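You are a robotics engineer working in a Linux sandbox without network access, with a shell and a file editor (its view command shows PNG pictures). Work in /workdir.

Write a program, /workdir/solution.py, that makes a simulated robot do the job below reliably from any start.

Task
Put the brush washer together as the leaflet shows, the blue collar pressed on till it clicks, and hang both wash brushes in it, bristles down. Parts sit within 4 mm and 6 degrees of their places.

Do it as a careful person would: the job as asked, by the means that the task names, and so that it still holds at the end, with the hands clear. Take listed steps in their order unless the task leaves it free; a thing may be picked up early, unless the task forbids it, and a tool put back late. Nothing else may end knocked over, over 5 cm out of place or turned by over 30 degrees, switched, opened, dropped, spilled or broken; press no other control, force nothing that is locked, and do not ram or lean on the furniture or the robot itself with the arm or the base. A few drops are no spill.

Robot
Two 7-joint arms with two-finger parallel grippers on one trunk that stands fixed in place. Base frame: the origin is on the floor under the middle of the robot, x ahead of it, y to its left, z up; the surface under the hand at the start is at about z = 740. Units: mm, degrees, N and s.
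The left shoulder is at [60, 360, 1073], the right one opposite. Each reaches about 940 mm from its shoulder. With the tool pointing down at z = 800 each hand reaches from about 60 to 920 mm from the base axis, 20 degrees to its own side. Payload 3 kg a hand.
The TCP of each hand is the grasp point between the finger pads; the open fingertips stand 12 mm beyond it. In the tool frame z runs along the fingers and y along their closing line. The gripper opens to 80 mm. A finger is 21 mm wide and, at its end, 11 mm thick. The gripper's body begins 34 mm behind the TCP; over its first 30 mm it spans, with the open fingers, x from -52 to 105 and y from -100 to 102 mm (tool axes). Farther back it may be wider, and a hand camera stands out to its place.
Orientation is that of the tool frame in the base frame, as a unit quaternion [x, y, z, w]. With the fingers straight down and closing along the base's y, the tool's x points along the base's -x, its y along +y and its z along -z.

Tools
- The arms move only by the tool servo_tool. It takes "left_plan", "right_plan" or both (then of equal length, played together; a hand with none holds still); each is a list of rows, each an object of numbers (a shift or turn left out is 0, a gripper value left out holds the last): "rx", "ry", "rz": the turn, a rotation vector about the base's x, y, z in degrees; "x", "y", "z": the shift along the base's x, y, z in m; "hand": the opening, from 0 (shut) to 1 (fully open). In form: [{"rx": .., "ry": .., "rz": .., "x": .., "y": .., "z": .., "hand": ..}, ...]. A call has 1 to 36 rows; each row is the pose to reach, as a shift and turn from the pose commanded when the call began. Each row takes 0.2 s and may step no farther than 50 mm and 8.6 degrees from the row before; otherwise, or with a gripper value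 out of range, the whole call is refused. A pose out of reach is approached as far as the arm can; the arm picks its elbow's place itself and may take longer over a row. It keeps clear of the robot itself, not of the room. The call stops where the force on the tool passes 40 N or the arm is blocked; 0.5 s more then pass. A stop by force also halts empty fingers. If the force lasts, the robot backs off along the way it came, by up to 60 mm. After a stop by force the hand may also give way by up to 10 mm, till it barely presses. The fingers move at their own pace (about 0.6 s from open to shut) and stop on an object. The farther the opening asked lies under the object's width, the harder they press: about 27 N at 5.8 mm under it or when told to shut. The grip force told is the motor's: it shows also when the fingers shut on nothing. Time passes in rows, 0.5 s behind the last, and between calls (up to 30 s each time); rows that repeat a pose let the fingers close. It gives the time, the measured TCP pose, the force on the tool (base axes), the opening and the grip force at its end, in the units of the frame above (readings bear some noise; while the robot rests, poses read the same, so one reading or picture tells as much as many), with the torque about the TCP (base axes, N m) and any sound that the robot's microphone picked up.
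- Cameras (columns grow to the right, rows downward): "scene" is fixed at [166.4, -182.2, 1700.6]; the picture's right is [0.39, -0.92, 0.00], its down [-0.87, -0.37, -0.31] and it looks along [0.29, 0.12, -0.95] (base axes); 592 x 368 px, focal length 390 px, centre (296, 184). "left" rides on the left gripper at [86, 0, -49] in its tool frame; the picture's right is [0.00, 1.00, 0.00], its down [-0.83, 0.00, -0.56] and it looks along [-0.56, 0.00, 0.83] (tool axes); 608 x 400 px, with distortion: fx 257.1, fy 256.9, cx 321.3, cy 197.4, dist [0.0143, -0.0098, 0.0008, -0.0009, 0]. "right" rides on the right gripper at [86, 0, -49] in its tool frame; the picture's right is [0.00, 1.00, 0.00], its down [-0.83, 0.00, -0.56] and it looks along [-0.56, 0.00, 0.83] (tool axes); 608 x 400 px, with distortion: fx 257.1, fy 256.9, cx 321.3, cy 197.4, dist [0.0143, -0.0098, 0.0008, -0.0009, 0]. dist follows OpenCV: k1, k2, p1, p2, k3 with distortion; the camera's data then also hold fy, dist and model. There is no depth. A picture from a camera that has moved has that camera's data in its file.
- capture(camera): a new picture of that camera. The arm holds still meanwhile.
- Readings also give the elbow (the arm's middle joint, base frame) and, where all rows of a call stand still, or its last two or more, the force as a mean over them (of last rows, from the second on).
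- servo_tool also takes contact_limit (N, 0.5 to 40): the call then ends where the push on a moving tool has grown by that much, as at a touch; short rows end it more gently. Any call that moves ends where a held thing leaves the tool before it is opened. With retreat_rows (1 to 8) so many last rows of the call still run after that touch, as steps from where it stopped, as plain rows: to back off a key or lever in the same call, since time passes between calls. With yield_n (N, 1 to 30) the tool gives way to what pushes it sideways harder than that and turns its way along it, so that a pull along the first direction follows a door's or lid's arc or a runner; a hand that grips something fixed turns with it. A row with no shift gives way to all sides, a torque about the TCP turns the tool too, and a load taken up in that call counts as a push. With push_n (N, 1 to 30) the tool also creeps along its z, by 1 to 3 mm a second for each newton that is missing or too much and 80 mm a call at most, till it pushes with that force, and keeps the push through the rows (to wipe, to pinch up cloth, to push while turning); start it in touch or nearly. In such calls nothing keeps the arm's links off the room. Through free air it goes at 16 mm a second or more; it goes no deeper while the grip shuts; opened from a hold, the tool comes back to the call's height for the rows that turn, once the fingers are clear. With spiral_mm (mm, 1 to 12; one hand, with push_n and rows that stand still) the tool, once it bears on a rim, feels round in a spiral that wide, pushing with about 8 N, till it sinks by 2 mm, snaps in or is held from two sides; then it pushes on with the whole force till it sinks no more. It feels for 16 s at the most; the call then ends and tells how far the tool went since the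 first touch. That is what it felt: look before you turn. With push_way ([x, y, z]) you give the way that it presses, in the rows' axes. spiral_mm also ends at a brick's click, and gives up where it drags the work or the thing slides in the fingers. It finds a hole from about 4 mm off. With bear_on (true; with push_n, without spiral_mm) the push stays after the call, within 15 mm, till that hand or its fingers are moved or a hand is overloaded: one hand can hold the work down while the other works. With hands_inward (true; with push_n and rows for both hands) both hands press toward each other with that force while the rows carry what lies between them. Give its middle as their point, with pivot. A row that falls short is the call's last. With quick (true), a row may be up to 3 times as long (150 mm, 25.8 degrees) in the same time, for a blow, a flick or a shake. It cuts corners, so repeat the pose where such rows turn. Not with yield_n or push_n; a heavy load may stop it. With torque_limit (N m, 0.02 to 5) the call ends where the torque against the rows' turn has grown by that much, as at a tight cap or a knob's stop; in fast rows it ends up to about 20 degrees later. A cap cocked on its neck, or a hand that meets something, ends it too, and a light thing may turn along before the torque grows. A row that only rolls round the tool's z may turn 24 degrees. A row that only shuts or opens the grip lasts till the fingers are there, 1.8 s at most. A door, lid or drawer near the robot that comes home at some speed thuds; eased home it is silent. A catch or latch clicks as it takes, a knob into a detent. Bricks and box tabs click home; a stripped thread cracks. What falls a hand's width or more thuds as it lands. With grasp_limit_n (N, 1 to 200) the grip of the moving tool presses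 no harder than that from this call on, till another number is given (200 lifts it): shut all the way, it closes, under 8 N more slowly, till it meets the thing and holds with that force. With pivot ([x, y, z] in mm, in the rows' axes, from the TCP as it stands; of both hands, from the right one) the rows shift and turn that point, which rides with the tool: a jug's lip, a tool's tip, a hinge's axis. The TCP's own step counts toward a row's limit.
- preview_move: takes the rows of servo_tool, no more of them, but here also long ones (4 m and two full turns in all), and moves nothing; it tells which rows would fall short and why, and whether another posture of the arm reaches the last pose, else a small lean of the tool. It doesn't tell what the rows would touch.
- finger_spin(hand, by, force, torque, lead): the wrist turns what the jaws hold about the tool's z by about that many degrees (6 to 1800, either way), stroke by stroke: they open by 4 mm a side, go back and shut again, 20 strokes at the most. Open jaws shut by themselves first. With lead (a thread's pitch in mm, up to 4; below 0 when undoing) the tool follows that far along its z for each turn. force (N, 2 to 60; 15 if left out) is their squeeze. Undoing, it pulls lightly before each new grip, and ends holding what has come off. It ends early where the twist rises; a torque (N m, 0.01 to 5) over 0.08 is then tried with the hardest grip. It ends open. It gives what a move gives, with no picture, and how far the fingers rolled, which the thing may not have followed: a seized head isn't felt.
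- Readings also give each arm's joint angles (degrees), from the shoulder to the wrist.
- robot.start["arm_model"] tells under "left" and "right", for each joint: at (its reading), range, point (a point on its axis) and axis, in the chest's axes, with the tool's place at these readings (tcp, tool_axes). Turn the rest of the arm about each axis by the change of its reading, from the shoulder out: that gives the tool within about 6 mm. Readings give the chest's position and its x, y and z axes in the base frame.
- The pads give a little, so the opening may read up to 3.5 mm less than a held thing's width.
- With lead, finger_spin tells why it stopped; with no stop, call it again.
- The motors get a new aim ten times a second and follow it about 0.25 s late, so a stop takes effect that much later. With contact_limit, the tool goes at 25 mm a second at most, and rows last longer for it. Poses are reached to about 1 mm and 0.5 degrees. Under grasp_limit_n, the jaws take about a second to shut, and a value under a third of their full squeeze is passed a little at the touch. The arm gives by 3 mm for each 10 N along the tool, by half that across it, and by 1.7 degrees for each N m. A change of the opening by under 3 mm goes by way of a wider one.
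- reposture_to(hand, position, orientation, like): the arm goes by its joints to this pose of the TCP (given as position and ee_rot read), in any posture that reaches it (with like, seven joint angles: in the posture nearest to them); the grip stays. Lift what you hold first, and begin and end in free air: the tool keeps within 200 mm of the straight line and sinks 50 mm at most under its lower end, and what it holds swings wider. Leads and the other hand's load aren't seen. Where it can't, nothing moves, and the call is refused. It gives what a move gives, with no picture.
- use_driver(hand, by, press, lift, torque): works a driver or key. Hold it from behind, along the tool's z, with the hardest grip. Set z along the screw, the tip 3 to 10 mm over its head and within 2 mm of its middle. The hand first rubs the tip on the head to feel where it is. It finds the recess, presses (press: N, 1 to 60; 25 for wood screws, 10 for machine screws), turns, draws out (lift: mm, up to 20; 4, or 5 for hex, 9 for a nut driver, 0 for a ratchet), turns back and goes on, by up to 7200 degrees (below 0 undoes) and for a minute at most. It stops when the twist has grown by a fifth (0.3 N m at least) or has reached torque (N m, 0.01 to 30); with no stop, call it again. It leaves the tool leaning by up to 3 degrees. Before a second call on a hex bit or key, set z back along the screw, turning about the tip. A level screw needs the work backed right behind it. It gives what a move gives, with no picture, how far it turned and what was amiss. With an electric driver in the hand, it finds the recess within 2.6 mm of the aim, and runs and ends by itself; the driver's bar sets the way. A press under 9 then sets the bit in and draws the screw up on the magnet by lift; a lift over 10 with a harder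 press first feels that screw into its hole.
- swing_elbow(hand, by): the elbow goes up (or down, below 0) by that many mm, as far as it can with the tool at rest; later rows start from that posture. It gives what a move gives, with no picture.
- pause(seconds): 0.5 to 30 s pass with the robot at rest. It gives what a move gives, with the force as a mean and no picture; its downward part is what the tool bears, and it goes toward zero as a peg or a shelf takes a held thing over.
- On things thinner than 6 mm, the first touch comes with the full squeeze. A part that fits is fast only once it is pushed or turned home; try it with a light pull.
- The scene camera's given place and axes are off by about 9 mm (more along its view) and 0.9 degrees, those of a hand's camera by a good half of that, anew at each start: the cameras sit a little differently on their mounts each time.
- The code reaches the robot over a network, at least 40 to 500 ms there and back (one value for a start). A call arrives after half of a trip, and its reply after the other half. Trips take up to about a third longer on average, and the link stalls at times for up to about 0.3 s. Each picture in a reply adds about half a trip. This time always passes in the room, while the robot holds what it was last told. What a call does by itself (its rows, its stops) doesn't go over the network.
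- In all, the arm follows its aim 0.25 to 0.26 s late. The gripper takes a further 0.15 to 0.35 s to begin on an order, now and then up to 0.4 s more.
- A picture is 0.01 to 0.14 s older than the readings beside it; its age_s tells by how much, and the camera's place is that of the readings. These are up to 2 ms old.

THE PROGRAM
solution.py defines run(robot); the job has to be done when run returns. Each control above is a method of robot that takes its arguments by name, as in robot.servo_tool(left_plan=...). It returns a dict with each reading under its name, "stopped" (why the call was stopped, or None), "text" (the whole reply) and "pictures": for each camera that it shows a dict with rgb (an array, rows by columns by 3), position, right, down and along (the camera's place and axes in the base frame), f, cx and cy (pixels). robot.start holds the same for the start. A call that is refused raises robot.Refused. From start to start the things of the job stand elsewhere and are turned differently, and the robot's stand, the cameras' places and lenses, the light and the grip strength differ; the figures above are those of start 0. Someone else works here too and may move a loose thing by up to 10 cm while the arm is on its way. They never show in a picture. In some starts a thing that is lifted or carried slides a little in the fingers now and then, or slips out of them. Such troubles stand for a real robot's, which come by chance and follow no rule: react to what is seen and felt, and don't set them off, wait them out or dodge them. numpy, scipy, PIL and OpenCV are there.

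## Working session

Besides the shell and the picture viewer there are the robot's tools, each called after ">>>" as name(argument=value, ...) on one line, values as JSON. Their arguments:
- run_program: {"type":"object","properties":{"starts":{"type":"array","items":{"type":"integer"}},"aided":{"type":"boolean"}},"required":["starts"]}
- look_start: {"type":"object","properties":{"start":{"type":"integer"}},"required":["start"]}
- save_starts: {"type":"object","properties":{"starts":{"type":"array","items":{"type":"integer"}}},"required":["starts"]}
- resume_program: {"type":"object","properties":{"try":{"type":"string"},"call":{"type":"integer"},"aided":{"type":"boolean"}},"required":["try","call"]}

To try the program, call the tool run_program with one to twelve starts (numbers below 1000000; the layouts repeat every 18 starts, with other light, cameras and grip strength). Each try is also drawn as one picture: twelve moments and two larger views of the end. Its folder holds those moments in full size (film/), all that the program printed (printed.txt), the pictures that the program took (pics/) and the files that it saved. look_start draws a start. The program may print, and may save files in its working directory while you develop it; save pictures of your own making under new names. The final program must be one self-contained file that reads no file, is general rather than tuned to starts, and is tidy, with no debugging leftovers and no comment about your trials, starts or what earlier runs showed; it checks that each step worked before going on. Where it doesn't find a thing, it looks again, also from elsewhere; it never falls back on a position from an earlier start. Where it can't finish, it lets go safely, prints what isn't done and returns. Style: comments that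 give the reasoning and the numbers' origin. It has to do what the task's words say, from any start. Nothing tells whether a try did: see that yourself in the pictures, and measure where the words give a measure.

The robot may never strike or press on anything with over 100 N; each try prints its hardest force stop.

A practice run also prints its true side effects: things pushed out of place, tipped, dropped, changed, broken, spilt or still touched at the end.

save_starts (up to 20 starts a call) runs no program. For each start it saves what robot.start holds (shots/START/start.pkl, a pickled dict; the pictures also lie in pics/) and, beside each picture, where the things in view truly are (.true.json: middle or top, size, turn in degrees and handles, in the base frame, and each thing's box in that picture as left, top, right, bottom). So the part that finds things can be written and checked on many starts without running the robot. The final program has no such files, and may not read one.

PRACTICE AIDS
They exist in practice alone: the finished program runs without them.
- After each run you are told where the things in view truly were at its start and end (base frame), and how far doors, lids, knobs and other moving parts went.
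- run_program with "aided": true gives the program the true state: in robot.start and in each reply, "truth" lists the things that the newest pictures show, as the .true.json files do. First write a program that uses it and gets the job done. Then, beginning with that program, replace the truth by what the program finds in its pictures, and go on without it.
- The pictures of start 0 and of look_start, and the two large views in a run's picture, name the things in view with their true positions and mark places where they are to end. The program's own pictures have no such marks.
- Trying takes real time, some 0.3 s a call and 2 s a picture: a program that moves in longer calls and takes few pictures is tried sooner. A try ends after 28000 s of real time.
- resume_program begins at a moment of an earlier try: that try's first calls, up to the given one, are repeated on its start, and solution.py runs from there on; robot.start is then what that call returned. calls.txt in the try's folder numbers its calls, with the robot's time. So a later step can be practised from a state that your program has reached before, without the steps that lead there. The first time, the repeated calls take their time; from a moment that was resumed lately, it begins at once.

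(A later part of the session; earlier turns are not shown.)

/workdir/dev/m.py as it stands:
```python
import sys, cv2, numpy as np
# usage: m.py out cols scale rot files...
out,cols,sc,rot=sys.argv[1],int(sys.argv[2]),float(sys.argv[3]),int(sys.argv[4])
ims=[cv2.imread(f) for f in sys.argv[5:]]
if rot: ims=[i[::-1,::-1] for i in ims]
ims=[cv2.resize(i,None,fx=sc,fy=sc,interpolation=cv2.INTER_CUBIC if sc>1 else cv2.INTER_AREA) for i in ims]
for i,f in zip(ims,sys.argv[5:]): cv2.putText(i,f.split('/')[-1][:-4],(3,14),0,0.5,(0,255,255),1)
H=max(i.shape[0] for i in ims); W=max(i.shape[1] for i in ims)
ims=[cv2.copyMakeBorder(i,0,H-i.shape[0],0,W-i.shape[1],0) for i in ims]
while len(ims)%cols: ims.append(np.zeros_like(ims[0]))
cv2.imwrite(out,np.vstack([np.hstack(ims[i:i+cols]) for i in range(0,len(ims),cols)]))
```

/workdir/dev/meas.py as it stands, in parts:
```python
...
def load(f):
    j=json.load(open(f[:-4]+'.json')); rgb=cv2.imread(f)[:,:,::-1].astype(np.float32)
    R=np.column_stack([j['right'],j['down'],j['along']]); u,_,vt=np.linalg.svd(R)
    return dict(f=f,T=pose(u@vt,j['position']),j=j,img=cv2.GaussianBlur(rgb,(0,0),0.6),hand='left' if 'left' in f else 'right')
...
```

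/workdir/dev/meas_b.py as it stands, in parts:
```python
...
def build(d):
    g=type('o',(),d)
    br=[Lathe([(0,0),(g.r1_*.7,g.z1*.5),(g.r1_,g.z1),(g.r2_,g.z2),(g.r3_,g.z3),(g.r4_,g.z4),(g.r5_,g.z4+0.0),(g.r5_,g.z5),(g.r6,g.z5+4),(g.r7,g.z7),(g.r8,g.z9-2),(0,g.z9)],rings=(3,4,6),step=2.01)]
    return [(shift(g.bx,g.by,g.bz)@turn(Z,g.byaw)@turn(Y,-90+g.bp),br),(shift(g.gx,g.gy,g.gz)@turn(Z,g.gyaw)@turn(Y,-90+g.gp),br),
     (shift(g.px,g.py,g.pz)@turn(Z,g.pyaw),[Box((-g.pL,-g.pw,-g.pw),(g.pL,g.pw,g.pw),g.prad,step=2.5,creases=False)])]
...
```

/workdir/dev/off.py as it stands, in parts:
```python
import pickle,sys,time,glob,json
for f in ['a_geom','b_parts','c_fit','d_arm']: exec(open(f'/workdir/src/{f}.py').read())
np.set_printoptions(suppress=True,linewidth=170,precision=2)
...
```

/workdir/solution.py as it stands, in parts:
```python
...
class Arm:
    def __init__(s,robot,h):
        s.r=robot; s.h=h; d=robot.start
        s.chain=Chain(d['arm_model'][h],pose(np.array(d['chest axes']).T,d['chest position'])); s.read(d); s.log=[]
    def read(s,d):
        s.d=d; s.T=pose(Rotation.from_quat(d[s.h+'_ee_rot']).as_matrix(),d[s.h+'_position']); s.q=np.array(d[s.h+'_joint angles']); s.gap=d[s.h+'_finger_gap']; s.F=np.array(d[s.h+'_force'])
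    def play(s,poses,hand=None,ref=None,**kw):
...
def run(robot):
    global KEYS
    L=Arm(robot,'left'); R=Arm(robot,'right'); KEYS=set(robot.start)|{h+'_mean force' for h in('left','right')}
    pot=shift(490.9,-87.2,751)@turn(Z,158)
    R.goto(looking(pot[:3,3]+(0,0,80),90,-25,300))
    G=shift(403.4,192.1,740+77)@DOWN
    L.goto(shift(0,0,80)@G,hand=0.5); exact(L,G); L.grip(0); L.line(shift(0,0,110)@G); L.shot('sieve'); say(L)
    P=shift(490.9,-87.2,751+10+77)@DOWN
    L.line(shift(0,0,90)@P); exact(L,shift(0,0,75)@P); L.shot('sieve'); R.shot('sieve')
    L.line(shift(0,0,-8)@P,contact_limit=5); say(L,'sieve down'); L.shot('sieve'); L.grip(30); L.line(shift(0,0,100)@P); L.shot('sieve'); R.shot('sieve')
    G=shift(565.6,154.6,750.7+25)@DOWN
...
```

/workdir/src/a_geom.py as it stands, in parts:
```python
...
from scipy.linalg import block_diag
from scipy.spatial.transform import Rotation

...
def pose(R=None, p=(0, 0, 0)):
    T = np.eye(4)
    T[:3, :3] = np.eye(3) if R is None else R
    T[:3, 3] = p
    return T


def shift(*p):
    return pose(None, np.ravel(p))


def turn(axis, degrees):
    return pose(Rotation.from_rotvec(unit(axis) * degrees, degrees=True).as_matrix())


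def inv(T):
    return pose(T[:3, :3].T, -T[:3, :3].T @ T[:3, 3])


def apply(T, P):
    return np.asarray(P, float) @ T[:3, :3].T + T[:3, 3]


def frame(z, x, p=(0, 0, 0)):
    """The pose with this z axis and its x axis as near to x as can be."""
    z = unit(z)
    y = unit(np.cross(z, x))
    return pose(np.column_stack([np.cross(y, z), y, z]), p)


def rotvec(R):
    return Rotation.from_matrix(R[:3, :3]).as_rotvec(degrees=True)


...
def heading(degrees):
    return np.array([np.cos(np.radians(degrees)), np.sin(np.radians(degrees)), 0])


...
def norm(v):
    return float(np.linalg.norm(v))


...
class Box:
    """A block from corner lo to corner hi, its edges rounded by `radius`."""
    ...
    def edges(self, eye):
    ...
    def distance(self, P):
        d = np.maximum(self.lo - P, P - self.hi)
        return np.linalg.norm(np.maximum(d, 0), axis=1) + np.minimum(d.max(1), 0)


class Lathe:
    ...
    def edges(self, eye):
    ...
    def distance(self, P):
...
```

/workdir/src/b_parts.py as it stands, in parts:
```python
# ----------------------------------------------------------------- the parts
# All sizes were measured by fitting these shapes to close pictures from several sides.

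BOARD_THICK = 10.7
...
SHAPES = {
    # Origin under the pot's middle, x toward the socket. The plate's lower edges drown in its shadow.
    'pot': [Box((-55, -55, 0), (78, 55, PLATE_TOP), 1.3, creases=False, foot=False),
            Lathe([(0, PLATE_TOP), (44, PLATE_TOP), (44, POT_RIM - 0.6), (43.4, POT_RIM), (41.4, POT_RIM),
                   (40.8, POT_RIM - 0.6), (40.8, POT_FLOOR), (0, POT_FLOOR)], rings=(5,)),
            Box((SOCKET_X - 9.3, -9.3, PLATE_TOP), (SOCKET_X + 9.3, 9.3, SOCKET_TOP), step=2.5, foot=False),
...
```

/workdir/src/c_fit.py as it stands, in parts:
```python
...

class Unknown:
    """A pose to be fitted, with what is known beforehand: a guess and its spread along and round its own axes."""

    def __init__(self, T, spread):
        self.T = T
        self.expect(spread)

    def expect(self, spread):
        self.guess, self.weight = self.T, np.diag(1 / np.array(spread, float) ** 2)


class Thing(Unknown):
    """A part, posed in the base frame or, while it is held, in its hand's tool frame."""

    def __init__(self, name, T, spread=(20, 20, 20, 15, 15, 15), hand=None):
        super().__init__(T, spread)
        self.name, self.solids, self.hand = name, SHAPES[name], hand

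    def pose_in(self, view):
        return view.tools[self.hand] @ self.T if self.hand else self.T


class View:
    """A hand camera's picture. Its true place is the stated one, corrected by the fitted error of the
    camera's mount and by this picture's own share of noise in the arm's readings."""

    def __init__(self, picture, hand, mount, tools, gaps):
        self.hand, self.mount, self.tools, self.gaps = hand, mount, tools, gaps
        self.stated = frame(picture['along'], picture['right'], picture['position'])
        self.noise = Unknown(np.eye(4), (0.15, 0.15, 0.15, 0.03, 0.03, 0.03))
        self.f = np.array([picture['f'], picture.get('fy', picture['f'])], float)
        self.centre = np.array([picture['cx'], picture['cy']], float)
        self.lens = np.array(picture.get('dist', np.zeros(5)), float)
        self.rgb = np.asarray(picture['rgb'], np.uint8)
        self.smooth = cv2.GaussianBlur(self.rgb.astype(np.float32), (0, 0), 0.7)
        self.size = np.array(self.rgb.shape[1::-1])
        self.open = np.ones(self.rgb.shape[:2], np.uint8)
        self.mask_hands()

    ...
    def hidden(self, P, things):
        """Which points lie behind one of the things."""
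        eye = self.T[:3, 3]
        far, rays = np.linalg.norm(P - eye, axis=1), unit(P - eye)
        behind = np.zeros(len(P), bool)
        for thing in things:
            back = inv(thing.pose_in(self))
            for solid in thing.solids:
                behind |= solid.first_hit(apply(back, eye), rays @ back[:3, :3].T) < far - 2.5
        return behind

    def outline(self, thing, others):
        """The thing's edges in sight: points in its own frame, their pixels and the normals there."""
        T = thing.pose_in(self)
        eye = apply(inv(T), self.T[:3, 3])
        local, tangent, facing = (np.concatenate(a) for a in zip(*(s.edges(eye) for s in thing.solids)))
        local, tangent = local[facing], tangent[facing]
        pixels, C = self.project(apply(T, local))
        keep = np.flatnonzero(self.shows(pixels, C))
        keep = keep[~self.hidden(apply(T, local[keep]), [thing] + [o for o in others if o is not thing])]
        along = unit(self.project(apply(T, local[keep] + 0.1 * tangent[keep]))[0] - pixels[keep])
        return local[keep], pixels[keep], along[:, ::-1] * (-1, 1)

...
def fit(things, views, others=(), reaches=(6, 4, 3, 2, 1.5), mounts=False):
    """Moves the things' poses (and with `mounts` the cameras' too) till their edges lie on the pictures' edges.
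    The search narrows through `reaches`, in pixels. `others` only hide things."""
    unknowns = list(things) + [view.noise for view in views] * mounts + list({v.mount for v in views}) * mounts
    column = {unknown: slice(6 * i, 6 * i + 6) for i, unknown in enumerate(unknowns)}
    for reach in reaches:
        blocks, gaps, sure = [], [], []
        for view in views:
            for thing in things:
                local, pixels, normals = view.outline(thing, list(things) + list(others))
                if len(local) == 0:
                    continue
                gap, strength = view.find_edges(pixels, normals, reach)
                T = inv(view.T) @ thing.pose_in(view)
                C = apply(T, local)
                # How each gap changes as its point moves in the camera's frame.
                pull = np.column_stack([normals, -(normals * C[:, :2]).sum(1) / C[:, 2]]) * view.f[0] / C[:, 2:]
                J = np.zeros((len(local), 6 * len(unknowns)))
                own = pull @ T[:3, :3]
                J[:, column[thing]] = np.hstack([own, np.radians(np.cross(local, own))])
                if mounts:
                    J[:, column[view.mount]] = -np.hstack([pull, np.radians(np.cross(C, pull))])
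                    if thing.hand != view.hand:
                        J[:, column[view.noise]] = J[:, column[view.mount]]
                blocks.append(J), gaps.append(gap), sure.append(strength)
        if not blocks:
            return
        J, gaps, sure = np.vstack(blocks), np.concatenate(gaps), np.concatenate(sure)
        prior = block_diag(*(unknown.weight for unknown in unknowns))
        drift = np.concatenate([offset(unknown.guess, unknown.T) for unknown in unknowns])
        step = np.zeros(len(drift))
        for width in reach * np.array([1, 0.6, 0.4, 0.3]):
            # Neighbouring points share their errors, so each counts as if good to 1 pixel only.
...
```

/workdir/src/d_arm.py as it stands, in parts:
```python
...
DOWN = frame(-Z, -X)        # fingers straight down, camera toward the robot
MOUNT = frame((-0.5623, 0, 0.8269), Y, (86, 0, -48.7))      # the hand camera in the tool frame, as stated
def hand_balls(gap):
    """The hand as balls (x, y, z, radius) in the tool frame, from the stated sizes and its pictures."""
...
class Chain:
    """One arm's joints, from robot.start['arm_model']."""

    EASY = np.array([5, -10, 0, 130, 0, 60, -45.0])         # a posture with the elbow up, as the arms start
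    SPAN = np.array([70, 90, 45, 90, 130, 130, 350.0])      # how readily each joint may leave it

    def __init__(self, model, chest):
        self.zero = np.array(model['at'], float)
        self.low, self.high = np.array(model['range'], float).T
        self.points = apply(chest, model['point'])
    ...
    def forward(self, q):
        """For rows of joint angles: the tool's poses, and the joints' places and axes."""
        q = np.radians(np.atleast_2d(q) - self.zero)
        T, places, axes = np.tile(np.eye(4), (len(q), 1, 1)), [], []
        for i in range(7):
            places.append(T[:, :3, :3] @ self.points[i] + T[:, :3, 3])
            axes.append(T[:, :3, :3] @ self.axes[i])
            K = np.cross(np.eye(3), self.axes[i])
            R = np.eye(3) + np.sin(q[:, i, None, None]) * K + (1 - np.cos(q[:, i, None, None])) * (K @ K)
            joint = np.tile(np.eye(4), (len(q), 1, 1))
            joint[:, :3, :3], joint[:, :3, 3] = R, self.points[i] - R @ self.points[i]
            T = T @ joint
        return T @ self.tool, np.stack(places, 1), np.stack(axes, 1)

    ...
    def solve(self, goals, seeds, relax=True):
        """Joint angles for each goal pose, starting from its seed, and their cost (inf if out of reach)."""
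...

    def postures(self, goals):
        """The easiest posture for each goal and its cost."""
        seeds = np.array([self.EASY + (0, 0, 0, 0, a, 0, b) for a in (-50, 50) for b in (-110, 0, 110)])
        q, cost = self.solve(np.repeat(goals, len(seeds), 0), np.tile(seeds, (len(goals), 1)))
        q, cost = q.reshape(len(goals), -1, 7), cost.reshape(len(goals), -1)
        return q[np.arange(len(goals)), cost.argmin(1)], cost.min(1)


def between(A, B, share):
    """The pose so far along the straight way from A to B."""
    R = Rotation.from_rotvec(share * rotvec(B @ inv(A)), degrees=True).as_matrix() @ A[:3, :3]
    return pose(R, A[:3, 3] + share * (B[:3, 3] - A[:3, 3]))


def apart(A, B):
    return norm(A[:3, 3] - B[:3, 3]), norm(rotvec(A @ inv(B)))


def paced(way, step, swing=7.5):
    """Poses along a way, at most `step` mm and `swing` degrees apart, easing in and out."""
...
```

```bash
cd /workdir && python - <<'E'
import re
s=open('src/c_fit.py').read()
old=s[s.index('class Unknown:'):s.index('class View:')]
new='''class Unknown:
    """A pose to be fitted, with what is known of it beforehand: a guess and its spread."""

    def __init__(self, T, spread, axes=None):
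        self.T = T
        self.expect(spread, axes)

    def expect(self, spread, axes=None):
        """Takes the present pose as the guess. The spread is along and round its own axes, or those given."""
        A = np.eye(4) if axes is None else inv(axes) @ self.T
        R, p = A[:3, :3], A[:3, 3]
        carry = np.block([[R, np.radians(np.cross(p, R.T).T)], [0 * R, R]]) / np.array(spread, float)[:, None]
        self.guess, self.weight = self.T, carry.T @ carry


class Thing(Unknown):
    """A part, the board or the leaflet, posed in the base frame."""

    def __init__(self, name, T, spread=(20, 20, 20, 15, 15, 15), axes=None):
        super().__init__(T, spread, axes)
        self.name, self.solids = name, SHAPES[name]

    @property
    def middle(self):
        return apply(self.T, MIDDLE[self.name])


'''
s=s.replace(old,new)
s=s.replace('inv(thing.pose_in(self))','inv(thing.T)').replace('T = thing.pose_in(self)','T = thing.T').replace('thing.pose_in(view)','thing.T')
s=s.replace('''                    J[:, column[view.mount]] = -np.hstack([pull, np.radians(np.cross(C, pull))])
                    if thing.hand != view.hand:
                        J[:, column[view.noise]] = J[:, column[view.mount]]
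''','''                    J[:, column[view.mount]] = J[:, column[view.noise]]
''').replace('''                if mounts:
                    J[:, column[view.mount]] = J''','''                J[:, column[view.noise]] = -np.hstack([pull, np.radians(np.cross(C, pull))])
                if mounts:
                    J[:, column[view.mount]] = J''')
s=s.replace("[view.noise for view in views] * mounts + ","[view.noise for view in views] + ")
s=s.replace("(0.15, 0.15, 0.15, 0.03, 0.03, 0.03)","(0.3, 0.3, 0.3, 0.06, 0.06, 0.06)")
open('src/c_fit.py','w').write(s)
s=open('src/b_parts.py').read()
s+='''

def skin(solids):
    """Points all over a shape, about 8 mm apart."""
    points = np.vstack([solid.edges(900 * X)[0] for solid in solids])
    return points[np.unique(np.round(points / 8), axis=0, return_index=True)[1]]


SKIN = {name: skin(solids) for name, solids in SHAPES.items()}
BOUNDS = {name: Box(points.min(0) - 4, points.max(0) + 4, step=1000) for name, points in SKIN.items()}
MIDDLE = {name: (box.lo + box.hi) / 2 for name, box in BOUNDS.items()}
'''
open('src/b_parts.py','w').write(s)
E
git init -q . 2>/dev/null; mv src/d_arm.py src/e_chain.py
cat > src/f_room.py <<'E'


# ------------------------------------------------------------------ the room

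TABLE = 740.0       # stated with the task

# What is fixed to the board, and what stands round the bench, in the board's frame.
FIXTURES = [Box(lo, hi, step=1000) for lo, hi in (
    ((-165, -240, -BOARD_THICK), (165, 240, 0)),
    ((95, -38, 0), (125, -30, 8)), ((95, 40, 0), (125, 48, 8)),                 # the post's rests
    *(((x - 5, y - 10, 0), (x + 5, y + 10, 17)) for x in (-11.5, -113.5) for y in (-131, -196)),    # the brushes'
    ((300, -2000, 520), (2000, 2000, 2000)),        # a shelf
    ((530, -2000, 0), (2000, 2000, 2000)),          # the wall behind
    ((-2000, 680, 0), (2000, 2000, 2000)))]         # the wall on the left
SHEET = Box((0, -212, 0), (150, 212, 308), step=1000)       # the leaflet with its prop, in a frame that leans with it


class Setback(Exception):
    """Something did not go as expected; the step has to be begun anew."""


class Room:
    """Where the things are believed to be."""

    def __init__(self):
        self.things = {}

    def parts(self, but=()):
        return [thing for name, thing in self.things.items() if name not in ('board', 'leaflet', *but)]

    def clearance(self, balls, skip=(), more=()):
        """The narrowest gap between each set of balls and the room, up to 60 mm.
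        Things named in `skip` are left out, those in `more` are added."""
        P, radius = balls[..., :3].reshape(-1, 3), balls[..., 3].ravel()
        gap = np.minimum(60, P[:, 2] - radius - TABLE)
        obstacles = [(thing.T, BOUNDS[thing.name], thing.solids) for thing in self.parts(skip) + list(more)]
        if 'board' in self.things:
            obstacles += [(self.things['board'].T, box, [box]) for box in FIXTURES]
        if 'leaflet' in self.things:
            obstacles.append((self.things['leaflet'].T @ turn(Y, 30), SHEET, [SHEET]))
        for T, bounds, solids in obstacles:
            local = apply(inv(T), P)
            near = np.flatnonzero(np.maximum(bounds.lo - local, local - bounds.hi).max(1) - radius < gap)
            for solid in solids if len(near) else ():
                gap[near] = np.minimum(gap[near], solid.distance(local[near]) - radius[near])
        return gap.reshape(balls.shape[:-1]).min(-1)


def carried(balls, poses):
    """The balls as they lie in each of the poses."""
    poses = np.asarray(poses)
    P = balls[:, :3] @ poses[:, :3, :3].transpose(0, 2, 1) + poses[:, None, :3, 3]
    return np.concatenate([P, np.broadcast_to(balls[:, 3:], (*P.shape[:2], 1))], 2)


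def part_balls(name, T):
    return np.column_stack([apply(T, SKIN[name]), np.ones(len(SKIN[name]))])


def spacing(sets, balls):
    """The narrowest gap between each set of balls and one other set."""
    gaps = cdist(sets[..., :3].reshape(-1, 3), balls[:, :3]) - balls[:, 3]
    return (gaps.min(1).reshape(sets.shape[:-1]) - sets[..., 3]).min(-1)


# ------------------------------------------------------------ moving one arm

class Arm:
    def __init__(self, robot, hand, room):
        self.robot, self.hand, self.room = robot, hand, room
        chest = pose(np.array(robot.start['chest axes']).T, robot.start['chest position'])
        self.chain = Chain(robot.start['arm_model'][hand], chest)
        self.mount = Unknown(np.eye(4), (5, 5, 5, 0.7, 0.7, 0.7))       # the stated doubt of the camera's place
        self.side = 1 if hand == 'left' else -1
        self.rest = shift(330, 420 * self.side, 1080) @ DOWN            # high, and beside the board
        self.other = None
        self.load, self.hold = None, None       # the name of the part in the fingers, and its pose in the tool frame
        self.read(robot.start)

    def read(self, reply):
        def value(key):
            return np.array(reply[f'{self.hand}_{key}'], float)

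        self.T = pose(Rotation.from_quat(value('ee_rot')).as_matrix(), value('position'))
        self.q, self.gap = value('joint angles'), float(value('finger_gap'))
        self.force = value('mean force' if f'{self.hand}_mean force' in reply else 'force')
        self.torque = value('torque')
        self.reply = reply

    def play(self, poses, opening=None, **options):
        """Moves the tool through the poses and tells why it stopped, if it did."""
        poses, start, stopped = list(poses), self.T, None
        while poses and not stopped:
            rows = []
            # A row's turn is a rotation vector, so one call must stay short of half a turn.
            while poses and len(rows) < 36 and apart(poses[0], start)[1] < 165:
                last = poses.pop(0)
                step = np.r_[(last[:3, 3] - start[:3, 3]) / 1000, rotvec(last @ inv(start))]
                rows.append(dict(zip(('x', 'y', 'z', 'rx', 'ry', 'rz'), step.tolist())))
                if opening is not None:
                    rows[-1]['hand'] = opening / 80
            self.read(self.robot.servo_tool(**{f'{self.hand}_plan': rows}, **options))
            start, stopped = last, self.reply['stopped']
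            if self.load and self.gap < THINNEST:
                name, self.load = self.load, None
                raise Setback(f'the {name} has left the fingers')
        return stopped

    def line(self, T, step=25, **options):
        """Goes straight to a pose. Two rows at rest let the arm catch up with its aim."""
        return self.play(paced([self.T, T], step) + [T, T], **options)

    def grip(self, opening):
        self.play([self.T] * 4, opening)

    def look(self):
        arms = (self, self.other)
        picture = self.robot.capture(camera=self.hand)['pictures'][self.hand]
        return View(picture, self.hand, self.mount, {a.hand: a.T for a in arms}, {a.hand: a.gap for a in arms})

    def tool_balls(self):
        balls = hand_balls(self.gap)
        return np.vstack([balls, part_balls(self.load, self.hold)]) if self.load else balls

    def body(self, q):
        return np.concatenate([carried(self.tool_balls(), self.chain.forward(q)[0]), self.chain.balls(q)], 1)

    def clearance(self, q):
        """For each posture the narrowest gap to the room, to the other arm and to this arm's own foot."""
        body = self.body(q)
        feet = np.array([(60, y, z, 105.0) for y in (-360, 360) for z in (780, 880, 980)])
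        return np.minimum.reduce([self.room.clearance(body, skip=[self.load]), spacing(body[:, :-9], feet),
                                  spacing(body, self.other.body(self.other.q)[0]) - 10])

    def route(self, goal):
        """Postures that lead to the goal in the clear, or None. Tries the joints' straight way, then
        ways by higher or nearer stops, shortest first."""
        seeds = np.linspace(self.q, goal, 3)
        tools = self.chain.forward(seeds)[0]
        tools[1, :3, 3] = (tools[0, :3, 3] + tools[2, :3, 3]) / 2
        lifts = [(0, 0, 50), (0, 0, 110), (0, 0, 200), (-90, 0, 60), (-90, 0, 170), (60, 0, 150),
                 (0, 130 * self.side, 120)]
        stops, cost = self.chain.solve([shift(lift) @ T for T in tools for lift in lifts],
                                       np.repeat(seeds, len(lifts), 0), relax=False)
        first, middle, last = ([3 + i for i in range(k * len(lifts), (k + 1) * len(lifts)) if np.isfinite(cost[i])]
                               for k in range(3))
        stops = np.vstack([self.q, goal, self.chain.postures([self.rest])[0], stops])
        ways = [[]] + [[a] for a in [2] + first + middle + last] + [[a, b] for a in first for b in last]
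        ways += [[a, m, b] for a in first[:2] for m in middle + [2] for b in last[:2]]
        ways = sorted(([0, *way, 1] for way in ways), key=lambda way: sum(
            norm((stops[a] - stops[b]) * (3, 3, 2, 2, 1, 1, 1)) for a, b in zip(way, way[1:])))
        at_ends, legs = self.clearance(stops[:2]), {}

        def leg(a, b):
            if (a, b) not in legs:
                q = np.linspace(stops[a], stops[b], 3 + int(np.abs((stops[a] - stops[b]) * (3, 3, 2, 2, 1, 1, 1)).max() / 5))
                # 25 mm is kept on the way, but where an end is tighter the margin may grow from there.
                far = cdist(self.chain.forward(q)[0][:, :3, 3], tools[::2, :3, 3])
                legs[a, b] = q if (self.clearance(q) > np.minimum(25, (at_ends - 3 + 0.1 * far).min(1))).all() else None
            return legs[a, b]

        for way in ways:
            if all(leg(a, b) is not None for a, b in zip(way, way[1:])):
                return np.vstack([leg(a, b) for a, b in zip(way, way[1:])])
        return None

    def follow(self, way, T, opening=None):
        """Leads the tool where these postures would, ending in the pose T."""
        poses = [self.T, *self.chain.forward(way[1:-1])[0], T]
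        stopped = self.play(paced(poses, 30 if self.load else 45) + [T, T], opening)
        if stopped:
            raise Setback(f'the {self.hand} arm was stopped on its way: {stopped}')
        # The robot picks its own posture, which may drift off the planned one and toward a joint's end.
        strayed = np.abs(self.q - way[-1]).max() > 25 or max(apart(self.T, T)) > 5
        if strayed and self.clearance(np.linspace(self.q, way[-1], 12)).min() > 20:
            try:
                self.read(self.robot.reposture_to(hand=self.hand, position=T[:3, 3].tolist(), like=way[-1].tolist(),
                                                  orientation=Rotation.from_matrix(T[:3, :3]).as_quat().tolist()))
            except self.robot.Refused:
                pass
        if max(apart(self.T, T)) > 8:
            raise Setback(f'the {self.hand} arm fell short of its goal')

    def go(self, goals, cost=0.0, margin=20, opening=None):
        """Travels to the best of the poses that can be reached in the clear, and tells which that was."""
        goals = np.array(goals)
        cost = np.zeros(len(goals)) + cost
        tool = carried(self.tool_balls(), goals)
        cost[self.room.clearance(tool, skip=[self.load]) < margin] = np.inf
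        order = np.argsort(cost)[:np.isfinite(cost).sum()]
        for batch in (order[i:i + 40] for i in range(0, len(order), 40)):
            q, strain = self.chain.postures(goals[batch], self.q)
            total = np.where(self.clearance(q) < margin, np.inf, cost[batch] + strain)
            for i in np.argsort(total)[:min(4, np.isfinite(total).sum())]:
                way = self.route(q[i])
                if way is not None:
                    self.follow(way, goals[batch[i]], opening)
                    return batch[i]
        raise Setback(f'the {self.hand} arm has no clear way')

    def park(self):
        if apart(self.T, self.rest)[0] > 20:
            self.go([self.rest])


def viewpoint(target, toward, dip, distance, roll=0):
    """The tool's pose for its camera to look at a point, along the bearing `toward` and down by `dip`."""
    sight = heading(toward) * np.cos(np.radians(dip)) - Z * np.sin(np.radians(dip))
    return frame(sight, heading(toward + 90), target - distance * sight) @ turn(Z, roll) @ inv(MOUNT)
E
python - <<'E'
s=open('/workdir/src/e_chain.py').read()
old=s[s.index('    def postures'):s.index('def between')]
new='''    def postures(self, goals, near=None):
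        """The best posture for each goal and its cost; one far from `near` costs a little more."""
        seeds = [self.EASY + (0, 0, 0, 0, a, 0, b) for a in (-50, 50) for b in (-110, 0, 110)]
        seeds += [] if near is None else [near]
        q, cost = self.solve(np.repeat(goals, len(seeds), 0), np.tile(seeds, (len(goals), 1)))
        if near is not None:
            cost += np.linalg.norm(q - near, axis=1) / 400
        q, cost = q.reshape(len(goals), -1, 7), cost.reshape(len(goals), -1)
        return q[np.arange(len(goals)), cost.argmin(1)], cost.min(1)


'''
s=s.replace(old,new); open('/workdir/src/e_chain.py','w').write(s)
s=open('/workdir/src/a_geom.py').read()
s=s.replace("from scipy.spatial.transform","from scipy.spatial.distance import cdist\nfrom scipy.spatial.transform"); open('/workdir/src/a_geom.py','w').write(s)
s=open('/workdir/src/b_parts.py').read()
s=s.replace("\nBRUSH = ","THINNEST = 2.0                                  # fingers nearer than this hold nothing\n\nBRUSH = ",1); open('/workdir/src/b_parts.py','w').write(s)
E
cat > dev/logwrap.py <<'E'


# ---- development only: record all calls for replay
import pickle as _pk, time as _tm, traceback as _tb
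np.set_printoptions(suppress=True, linewidth=170, precision=2)
_run = run
class _Rec:
    def __init__(s, r):
        s._r = r; s.start = r.start; s.Refused = r.Refused; s.log = [('start', {}, s._slim(r.start))]
    def _slim(s, d):
        d = dict(d)
        if d.get('pictures'):
            d['pictures'] = {k: dict(p, rgb=cv2.imencode('.png', np.asarray(p['rgb'], np.uint8))[1]) for k, p in d['pictures'].items()}
        return d
    def __getattr__(s, n):
        def f(**kw):
            try: d = getattr(s._r, n)(**kw)
            except s.Refused as e:
                s.log.append((n, kw, {'refused': str(e)})); print('   [refused]', n, str(e)[:200]); raise
            s.log.append((n, kw, s._slim(d))); return d
        return f
def run(robot):
    r = _Rec(robot); globals()['_R'] = r; t = _tm.time()
    try: _run(r)
    finally:
        _pk.dump(r.log, open('calls.pkl', 'wb')); print('calls', len(r.log), 'pictures', sum(l[0] == 'capture' for l in r.log), 'real %.0f cpu %.0f' % (_tm.time() - t, _tm.process_time()))
E
cat > dev/x_survey.py <<'E'


def run(robot):
    room=Room(); L,R=Arm(robot,'left',room),Arm(robot,'right',room); L.other,R.other=R,L
    truth={}
    def note(d):
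        t=d.get('truth') or []
        for k in (t.values() if isinstance(t,dict) else t): truth[k['name']]=k
    views=[]
    order=(L,R)
    for k in range(2):
      for a in order:
        y=230 if a is L else -170
        T=[shift(430,y,1080)@DOWN,shift(480,y,1060)@turn(Y,28)@DOWN][k]
        try: a.go([T])
        except Setback as e: print(e); a.other.go([shift(430,-170 if a is L else 230,1080)@DOWN]); a.go([T])
        views.append(a.look())
    for l in robot.log: note(l[2])
    p=truth['washer pot']; c=np.array(p['centre'])-11.5*heading(p['yaw']); c[2]=751
    room.things['pot']=Thing('pot',shift(c)@turn(Z,p['yaw']))
    b=truth['brush washer board']; room.things['board']=Thing('board',shift(*b['centre'][:2],751)@turn(Z,(b['yaw']+45)%90-45))
    l=truth['brush washer leaflet']; room.things['leaflet']=Thing('leaflet',shift(*l['centre'][:2],740)@turn(Z,(l['yaw']+45)%90-45)@shift(-96,0,0))
    R.park()
    for a in (L,R):
        for toward,dip,roll in ((85,35,0),(0,35,0),(-20,85,0),(-80,70,0)):
            opts=[(t,d,r) for t in (0,-20,20,-40,40) for d in (0,10,-10) for r in (230,280)]
            try: i=a.go([viewpoint(c+(0,0,40),-a.side*toward+t,dip+d,r) for t,d,r in opts],[abs(t)/15+abs(d)/10+(r-230)/100 for t,d,r in opts],margin=30)
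            except Setback as e: print(e); continue
            print(a.hand,toward,opts[i],a.q); views.append(a.look())
        a.park()
    for l in robot.log: note(l[2])
    _pk.dump(dict(truth=truth,views=[(v.hand,v.tools,v.gaps) for v in views]),open('views.pkl','wb'))
E
cat > dev/build.sh <<'E'
#!/bin/bash
# build.sh            -> development build (records calls)
# build.sh final      -> clean build
# build.sh x file.py  -> experiment: library + file
cd /workdir
if [ "$1" = final ]; then cat src/*.py | grep -v '# DEV$' > solution.py
elif [ "$1" = x ]; then cat src/*.py "$2" dev/logwrap.py > solution.py
else cat src/*.py dev/logwrap.py > solution.py; fi
python -m py_compile solution.py && wc -l solution.py
E
chmod +x dev/build.sh; sed -i "s#for f in \['a_geom','b_parts','c_fit','d_arm'\]: exec(open(f'/workdir/src/{f}.py').read())#for f in sorted(glob.glob('/workdir/src/*.py')): exec(compile(open(f).read(),f,'exec'))#" dev/off.py; dev/build.sh x dev/x_survey.py
cat > dev/fake.py <<'E'
# kinematic stand-in for quick checks of the planner
from off import *
class Fake:
    class Refused(Exception): pass
    def __init__(s,n):
        s.start=pickle.load(open(f'/workdir/shots/{n}/start.pkl','rb')); s.d=dict(s.start); s.rows=0
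        s.ch={h:Chain(s.start['arm_model'][h],pose(np.array(s.start['chest axes']).T,s.start['chest position'])) for h in('left','right')}
    def servo_tool(s,left_plan=None,right_plan=None,**kw):
        h='left' if left_plan else 'right'; T0=pose(Rotation.from_quat(s.d[h+'_ee_rot']).as_matrix(),s.d[h+'_position']); q=np.array(s.d[h+'_joint angles']); P=T0
        for r in left_plan or right_plan:
            T=pose(Rotation.from_rotvec([r['rx'],r['ry'],r['rz']],degrees=True).as_matrix()@T0[:3,:3],T0[:3,3]+1000*np.array([r['x'],r['y'],r['z']]))
            d,a=apart(T,P); assert d<=50 and a<=8.6,(d,a); P=T; s.rows+=1
            q=s.ch[h].solve([T],[q],relax=False)[0][0]
            if 'hand' in r: s.d[h+'_finger_gap']=r['hand']*80
        T=s.ch[h].forward(q)[0][0]
        s.d.update({h+'_position':T[:3,3],h+'_ee_rot':Rotation.from_matrix(T[:3,:3]).as_quat(),h+'_joint angles':q}); return dict(s.d)
    def reposture_to(s,hand,position,orientation,like):
        print('reposture',np.array(s.d[hand+'_joint angles']),np.array(like)); s.d.update({hand+'_position':position,hand+'_ee_rot':orientation,hand+'_joint angles':like}); return dict(s.d)
    def capture(s,camera): return s.start
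if __name__=='__main__':
    r=Fake(int(sys.argv[1])); exec(open('/workdir/dev/x_survey.py').read()); _pk=pickle
    r.log=[(0,0,{'truth':json.load(open(f))['things']}) for f in glob.glob(f'/workdir/shots/{sys.argv[1]}/**/*.true.json',recursive=True)]
    t=time.time(); run(r); print(time.time()-t,r.rows)
E
cd dev && python fake.py 0 && python fake.py 11
```

```text
831 solution.py
left 85 (0, 0, 230) [ 25.93  11.73  13.76 134.73  32.92  22.5  -75.3 ]
reposture [ 71.05  13.46 -16.95 131.82 -30.48  26.31  81.35] [ 41.26  13.47  12.82 130.64 -41.8   30.06  88.9 ]
left 0 (0, 0, 230) [ 41.26  13.47  12.82 130.64 -41.8   30.06  88.9 ]
left -20 (0, 0, 230) [18.12 34.39 22.78 92.69 12.79 71.18 53.1 ]
left -80 (0, 10, 230) [ 24.04  16.97  18.48 122.07  29.44  32.33  97.39]
reposture [ 47.84   0.05 -26.23 148.01  41.44  28.68 -99.56] [ 16.71   0.04   4.9  148.02  41.41  28.66 -99.53]
right 85 (0, 0, 230) [ 16.71   0.04   4.9  148.02  41.41  28.66 -99.53]
right 0 (0, 0, 230) [ 14.65  -4.85  22.29 156.29 -43.23  15.5   77.78]
right -20 (0, 0, 230) [  4.32  19.56  20.33 113.57  14.35  69.93  37.27]
right -80 (0, 0, 230) [ 12.68   3.95  18.21 136.95  20.8   35.98  94.27]
16.816470623016357 193
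left 85 (0, 0, 230) [ 17.37  18.06  14.06 124.93  27.49  28.01 -78.05]
reposture [ 69.16  17.35 -23.57 128.54 -21.96  22.69  66.74] [ 35.35  16.5   10.01 126.86 -40.11  27.4   79.02]
left 0 (0, 0, 230) [ 35.35  16.5   10.01 126.86 -40.11  27.4   79.02]
left -20 (0, 0, 230) [15.41 43.64 21.43 76.58  8.66 79.94 50.69]
left -80 (0, 0, 230) [ 27.77  25.03  10.57 106.9   12.14  42.55 108.54]
right 85 (0, 0, 230) [ 38.21  12.25 -17.22 131.77  42.08  34.13 -98.17]
reposture [ 87.21  10.17 -50.29 143.71 -20.66  14.2   57.89] [ 27.94   6.89   6.84 141.65 -42.12  18.76  73.29]
right 0 (0, 0, 230) [ 27.94   6.89   6.84 141.65 -42.12  18.76  73.29]
right -20 (0, 0, 230) [10.29 33.27 15.43 91.6  12.04 77.63 40.04]
right -80 (0, 0, 230) [ 21.5   16.13   8.04 119.65  17.23  40.93  96.43]
16.737546682357788 196
```

>>> run_program(starts=[0,1,2,3,4,5], aided=true)

```text
start 0: the program ran to its end; ended at 63 s after 29 calls; force stops 0; side effects: none; picture: runs/008_start0/film.png
truly, at the start (base frame, mm): washer pot middle [480.0, -82.0, 789.0], turned 158.0 degrees; scrub sieve middle [403.0, 193.0, 783.0], turned -23.0 degrees; square post middle [595.0, -62.0, 764.0], turned 101.0 degrees; brush hanger middle [627.0, -254.0, 764.0], turned -46.0 degrees; green wash brush middle [435.0, -262.0, 765.0], turned -90.0 degrees; yellow wash brush middle [435.0, -197.0, 765.0], turned -90.0 degrees; splash collar middle [566.0, 155.0, 763.0], turned -107.0 degrees; brush washer board middle [485.0, -66.0, 753.0], turned -90.0 degrees; brush washer leaflet middle [832.0, -85.0, 873.0], turned -85.0 degrees
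truly, at the end (base frame, mm): washer pot middle [480.0, -82.0, 789.0], turned 158.0 degrees; scrub sieve middle [403.0, 193.0, 783.0], turned -23.0 degrees; square post middle [595.0, -62.0, 764.0], turned 101.0 degrees; brush hanger middle [627.0, -254.0, 764.0], turned -46.0 degrees; green wash brush middle [435.0, -262.0, 765.0], turned -90.0 degrees; yellow wash brush middle [435.0, -197.0, 765.0], turned -90.0 degrees; splash collar middle [566.0, 155.0, 763.0], turned -107.0 degrees
left 85 (0, 0, 230) [ 24.7  11.6  15.  134.8  31.7  22.7 -74.3]
left 0 (0, 0, 230) [ 41.9  13.4  12.1 130.7 -41.4  30.   88.5]
left -20 (0, 0, 230) [18.5 34.1 22.3 93.  13.2 71.  52.9]
left -80 (0, 10, 230) [ 24.9  16.9  17.5 121.9  29.8  32.9  97.2]
right 85 (0, 0, 230) [ 45.    0.2 -23.4 147.8  41.5  29.  -99.4]
right 0 (0, 0, 230) [ 40.9  -4.4  -4.4 155.6 -46.7  17.4  79.8]
right -20 (0, 0, 230) [ 28.7  18.4  -5.7 113.4  22.4  71.6  31.6]
right -80 (0, 0, 230) [ 38.1   3.9  -7.2 136.6  23.4  37.1  92.2]
calls 30 pictures 12 real 75 cpu 11

start 1: the program crashed; ended at 11 s after 8 calls; force stops 0; side effects: none; picture: runs/008_start1/film.png
truly, at the start (base frame, mm): washer pot middle [659.0, 124.0, 789.0], turned 92.0 degrees; scrub sieve middle [612.0, 327.0, 789.0], turned 94.0 degrees; square post middle [765.0, 95.0, 764.0], turned -94.0 degrees; brush hanger middle [539.0, 13.0, 764.0], turned 168.0 degrees; green wash brush middle [606.0, -106.0, 765.0], turned -90.0 degrees; yellow wash brush middle [606.0, -41.0, 765.0], turned -90.0 degrees; splash collar middle [794.0, 318.0, 761.0], turned -34.0 degrees; brush washer board middle [655.0, 90.0, 753.0], turned -90.0 degrees
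truly, at the end (base frame, mm): washer pot middle [659.0, 124.0, 789.0], turned 92.0 degrees; scrub sieve middle [612.0, 327.0, 789.0], turned 94.0 degrees; square post middle [765.0, 95.0, 764.0], turned -94.0 degrees; brush hanger middle [539.0, 13.0, 764.0], turned 168.0 degrees; green wash brush middle [606.0, -106.0, 765.0], turned -90.0 degrees; yellow wash brush middle [606.0, -41.0, 765.0], turned -90.0 degrees; splash collar middle [794.0, 318.0, 761.0], turned -34.0 degrees; brush washer board middle [655.0, 90.0, 753.0], turned -90.0 degrees
calls 9 pictures 4 real 18 cpu 3
Traceback (most recent call last):
  File "solution.py", line 829, in run
    try: _run(r)
         ~~~~^^^
  File "solution.py", line 795, in run
    l=truth['brush washer leaflet']; room.things['leaflet']=Thing('leaflet',shift(*l['centre'][:2],740)@turn(Z,(l['yaw']+45)%90-45)@shift(-96,0,0))
      ~~~~~^^^^^^^^^^^^^^^^^^^^^^^^
KeyError: 'brush washer leaflet'

start 2: the program ran to its end; ended at 72 s after 28 calls; force stops 0; side effects: none; picture: runs/008_start2/film.png
truly, at the start (base frame, mm): washer pot middle [435.0, -13.0, 789.0], turned -30.0 degrees; scrub sieve middle [479.0, 200.0, 793.0], turned 123.0 degrees; square post middle [660.0, 5.0, 764.0], turned -13.0 degrees; brush hanger middle [504.0, -287.0, 759.0], turned -73.0 degrees; green wash brush middle [504.0, -199.0, 765.0], turned -89.0 degrees; yellow wash brush middle [503.0, -134.0, 765.0], turned -89.0 degrees; splash collar middle [642.0, 255.0, 761.0], turned 132.0 degrees; brush washer board middle [550.0, -2.0, 753.0], turned -89.0 degrees; brush washer leaflet middle [870.0, 84.0, 873.0], turned -99.0 degrees
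truly, at the end (base frame, mm): washer pot middle [435.0, -13.0, 789.0], turned -30.0 degrees; scrub sieve middle [479.0, 200.0, 793.0], turned 123.0 degrees; square post middle [660.0, 5.0, 764.0], turned -13.0 degrees; brush hanger middle [504.0, -287.0, 759.0], turned -73.0 degrees; green wash brush middle [504.0, -199.0, 765.0], turned -89.0 degrees; yellow wash brush middle [503.0, -134.0, 765.0], turned -89.0 degrees; splash collar middle [642.0, 255.0, 761.0], turned 132.0 degrees
left 85 (0, 0, 230) [ 21.7  -2.   16.8 152.   45.4  21.4 -87.7]
left 0 (0, 0, 230) [ 23.3  -0.7  30.6 149.8 -43.8  24.3  93.3]
left -20 (0, 0, 230) [  6.8  18.7  29.8 117.3  16.4  64.   46.9]
left -80 (0, 0, 230) [ 18.1   4.8  26.  137.4  18.6  31.3 108.6]
right 85 (0, 0, 230) [ 27.6  -3.1   9.3 153.1  45.8  22.1 -90. ]
right 0 (0, 0, 230) [ 22.   -2.6  30.5 152.1 -42.3  22.8  91.3]
right -20 (0, 0, 230) [  7.6  16.8  27.4 119.3  17.8  64.1  44.7]
right -80 (0, 0, 230) [ 17.9   3.   25.1 139.1  19.8  31.7 106.8]
calls 29 pictures 12 real 84 cpu 11

start 3: the program crashed; ended at 10 s after 8 calls; force stops 0; side effects: none; picture: runs/008_start3/film.png
truly, at the start (base frame, mm): washer pot middle [657.0, 103.0, 789.0], turned 98.0 degrees; scrub sieve middle [493.0, 206.0, 789.0], turned -163.0 degrees; square post middle [764.0, 120.0, 764.0], turned 101.0 degrees; brush hanger middle [605.0, -189.0, 753.0], turned -28.0 degrees; green wash brush middle [601.0, -78.0, 765.0], turned -91.0 degrees; yellow wash brush middle [603.0, -13.0, 765.0], turned -91.0 degrees; splash collar middle [789.0, 361.0, 760.0], turned -77.0 degrees; brush washer board middle [654.0, 117.0, 753.0], turned -91.0 degrees
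truly, at the end (base frame, mm): washer pot middle [657.0, 103.0, 789.0], turned 98.0 degrees; scrub sieve middle [493.0, 206.0, 789.0], turned -163.0 degrees; square post middle [764.0, 120.0, 764.0], turned 101.0 degrees; brush hanger middle [605.0, -189.0, 753.0], turned -28.0 degrees; green wash brush middle [601.0, -78.0, 765.0], turned -91.0 degrees; yellow wash brush middle [603.0, -13.0, 765.0], turned -91.0 degrees; splash collar middle [789.0, 361.0, 760.0], turned -77.0 degrees; brush washer board middle [654.0, 117.0, 753.0], turned -91.0 degrees
calls 9 pictures 4 real 17 cpu 3
Traceback (most recent call last):
  File "solution.py", line 829, in run
    try: _run(r)
         ~~~~^^^
  File "solution.py", line 795, in run
    l=truth['brush washer leaflet']; room.things['leaflet']=Thing('leaflet',shift(*l['centre'][:2],740)@turn(Z,(l['yaw']+45)%90-45)@shift(-96,0,0))
      ~~~~~^^^^^^^^^^^^^^^^^^^^^^^^
KeyError: 'brush washer leaflet'

start 4: the program ran to its end; ended at 64 s after 28 calls; force stops 0; side effects: none; picture: runs/008_start4/film.png
truly, at the start (base frame, mm): washer pot middle [475.0, 87.0, 789.0], turned -17.0 degrees; scrub sieve middle [440.0, 278.0, 789.0], turned -33.0 degrees; square post middle [706.0, 83.0, 764.0], turned -6.0 degrees; brush hanger middle [723.0, -57.0, 764.0], turned 138.0 degrees; green wash brush middle [538.0, -110.0, 765.0], turned -93.0 degrees; yellow wash brush middle [541.0, -45.0, 765.0], turned -93.0 degrees; splash collar middle [701.0, 303.0, 763.0], turned -156.0 degrees; brush washer leaflet middle [916.0, -18.0, 873.0], turned -97.0 degrees; brush washer board middle [596.0, 83.0, 753.0], turned -93.0 degrees
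truly, at the end (base frame, mm): washer pot middle [475.0, 87.0, 789.0], turned -17.0 degrees; scrub sieve middle [440.0, 278.0, 789.0], turned -33.0 degrees; square post middle [706.0, 83.0, 764.0], turned -6.0 degrees; brush hanger middle [723.0, -57.0, 764.0], turned 138.0 degrees; green wash brush middle [538.0, -110.0, 765.0], turned -93.0 degrees; yellow wash brush middle [541.0, -45.0, 765.0], turned -93.0 degrees; splash collar middle [701.0, 303.0, 763.0], turned -156.0 degrees
left 85 (0, 0, 230) [ 13.9  -4.    9.2 152.7  42.9  27.8 -99.7]
left 0 (0, 10, 230) [  6.3  -8.3  34.3 155.5  -5.8  23.1  46. ]
left -20 (0, 0, 230) [ -0.5  15.8  26.  119.6  14.3  67.7  37.7]
left -80 (0, 0, 230) [  7.    0.   25.4 141.8  23.7  34.7  93.4]
right 85 (0, 0, 230) [ 46.2   9.   -3.9 137.9  40.9  22.7 -79.1]
right 0 (0, 0, 230) [ 47.8  11.7   8.8 132.7 -40.5  30.1  90.8]
right -20 (0, 0, 230) [20.8 30.6 20.7 98.1 15.8 68.6 52.5]
right -80 (0, 10, 230) [ 27.8  14.3  17.  126.1  32.7  30.4  96.8]
calls 29 pictures 12 real 79 cpu 11

start 5: the program crashed; ended at 13 s after 8 calls; force stops 0; side effects: none; picture: runs/008_start5/film.png
truly, at the start (base frame, mm): washer pot middle [521.0, 91.0, 789.0], turned -66.0 degrees; scrub sieve middle [419.0, 306.0, 785.0], turned -149.0 degrees; square post middle [702.0, 83.0, 764.0], turned -10.0 degrees; brush hanger middle [793.0, 26.0, 753.0], turned -86.0 degrees; green wash brush middle [541.0, -117.0, 765.0], turned -90.0 degrees; yellow wash brush middle [542.0, -52.0, 765.0], turned -90.0 degrees; splash collar middle [703.0, 332.0, 761.0], turned 65.0 degrees; brush washer board middle [592.0, 78.0, 753.0], turned -90.0 degrees
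truly, at the end (base frame, mm): washer pot middle [521.0, 91.0, 789.0], turned -66.0 degrees; scrub sieve middle [419.0, 306.0, 785.0], turned -149.0 degrees; square post middle [702.0, 83.0, 764.0], turned -10.0 degrees; brush hanger middle [793.0, 26.0, 753.0], turned -86.0 degrees; green wash brush middle [541.0, -117.0, 765.0], turned -90.0 degrees; yellow wash brush middle [542.0, -52.0, 765.0], turned -90.0 degrees; splash collar middle [703.0, 332.0, 761.0], turned 65.0 degrees; brush washer board middle [592.0, 78.0, 753.0], turned -90.0 degrees
calls 9 pictures 4 real 17 cpu 3
Traceback (most recent call last):
  File "solution.py", line 829, in run
    try: _run(r)
         ~~~~^^^
  File "solution.py", line 795, in run
    l=truth['brush washer leaflet']; room.things['leaflet']=Thing('leaflet',shift(*l['centre'][:2],740)@turn(Z,(l['yaw']+45)%90-45)@shift(-96,0,0))
      ~~~~~^^^^^^^^^^^^^^^^^^^^^^^^
KeyError: 'brush washer leaflet'
```

```bash
cd /workdir && python dev/m.py dev/v.png 4 0.62 1 $(for s in 1 3 5 2; do ls runs/008_start$s/pics/0*.png | grep -v 000_ | head -4; done)
```

```text
(no output)
```

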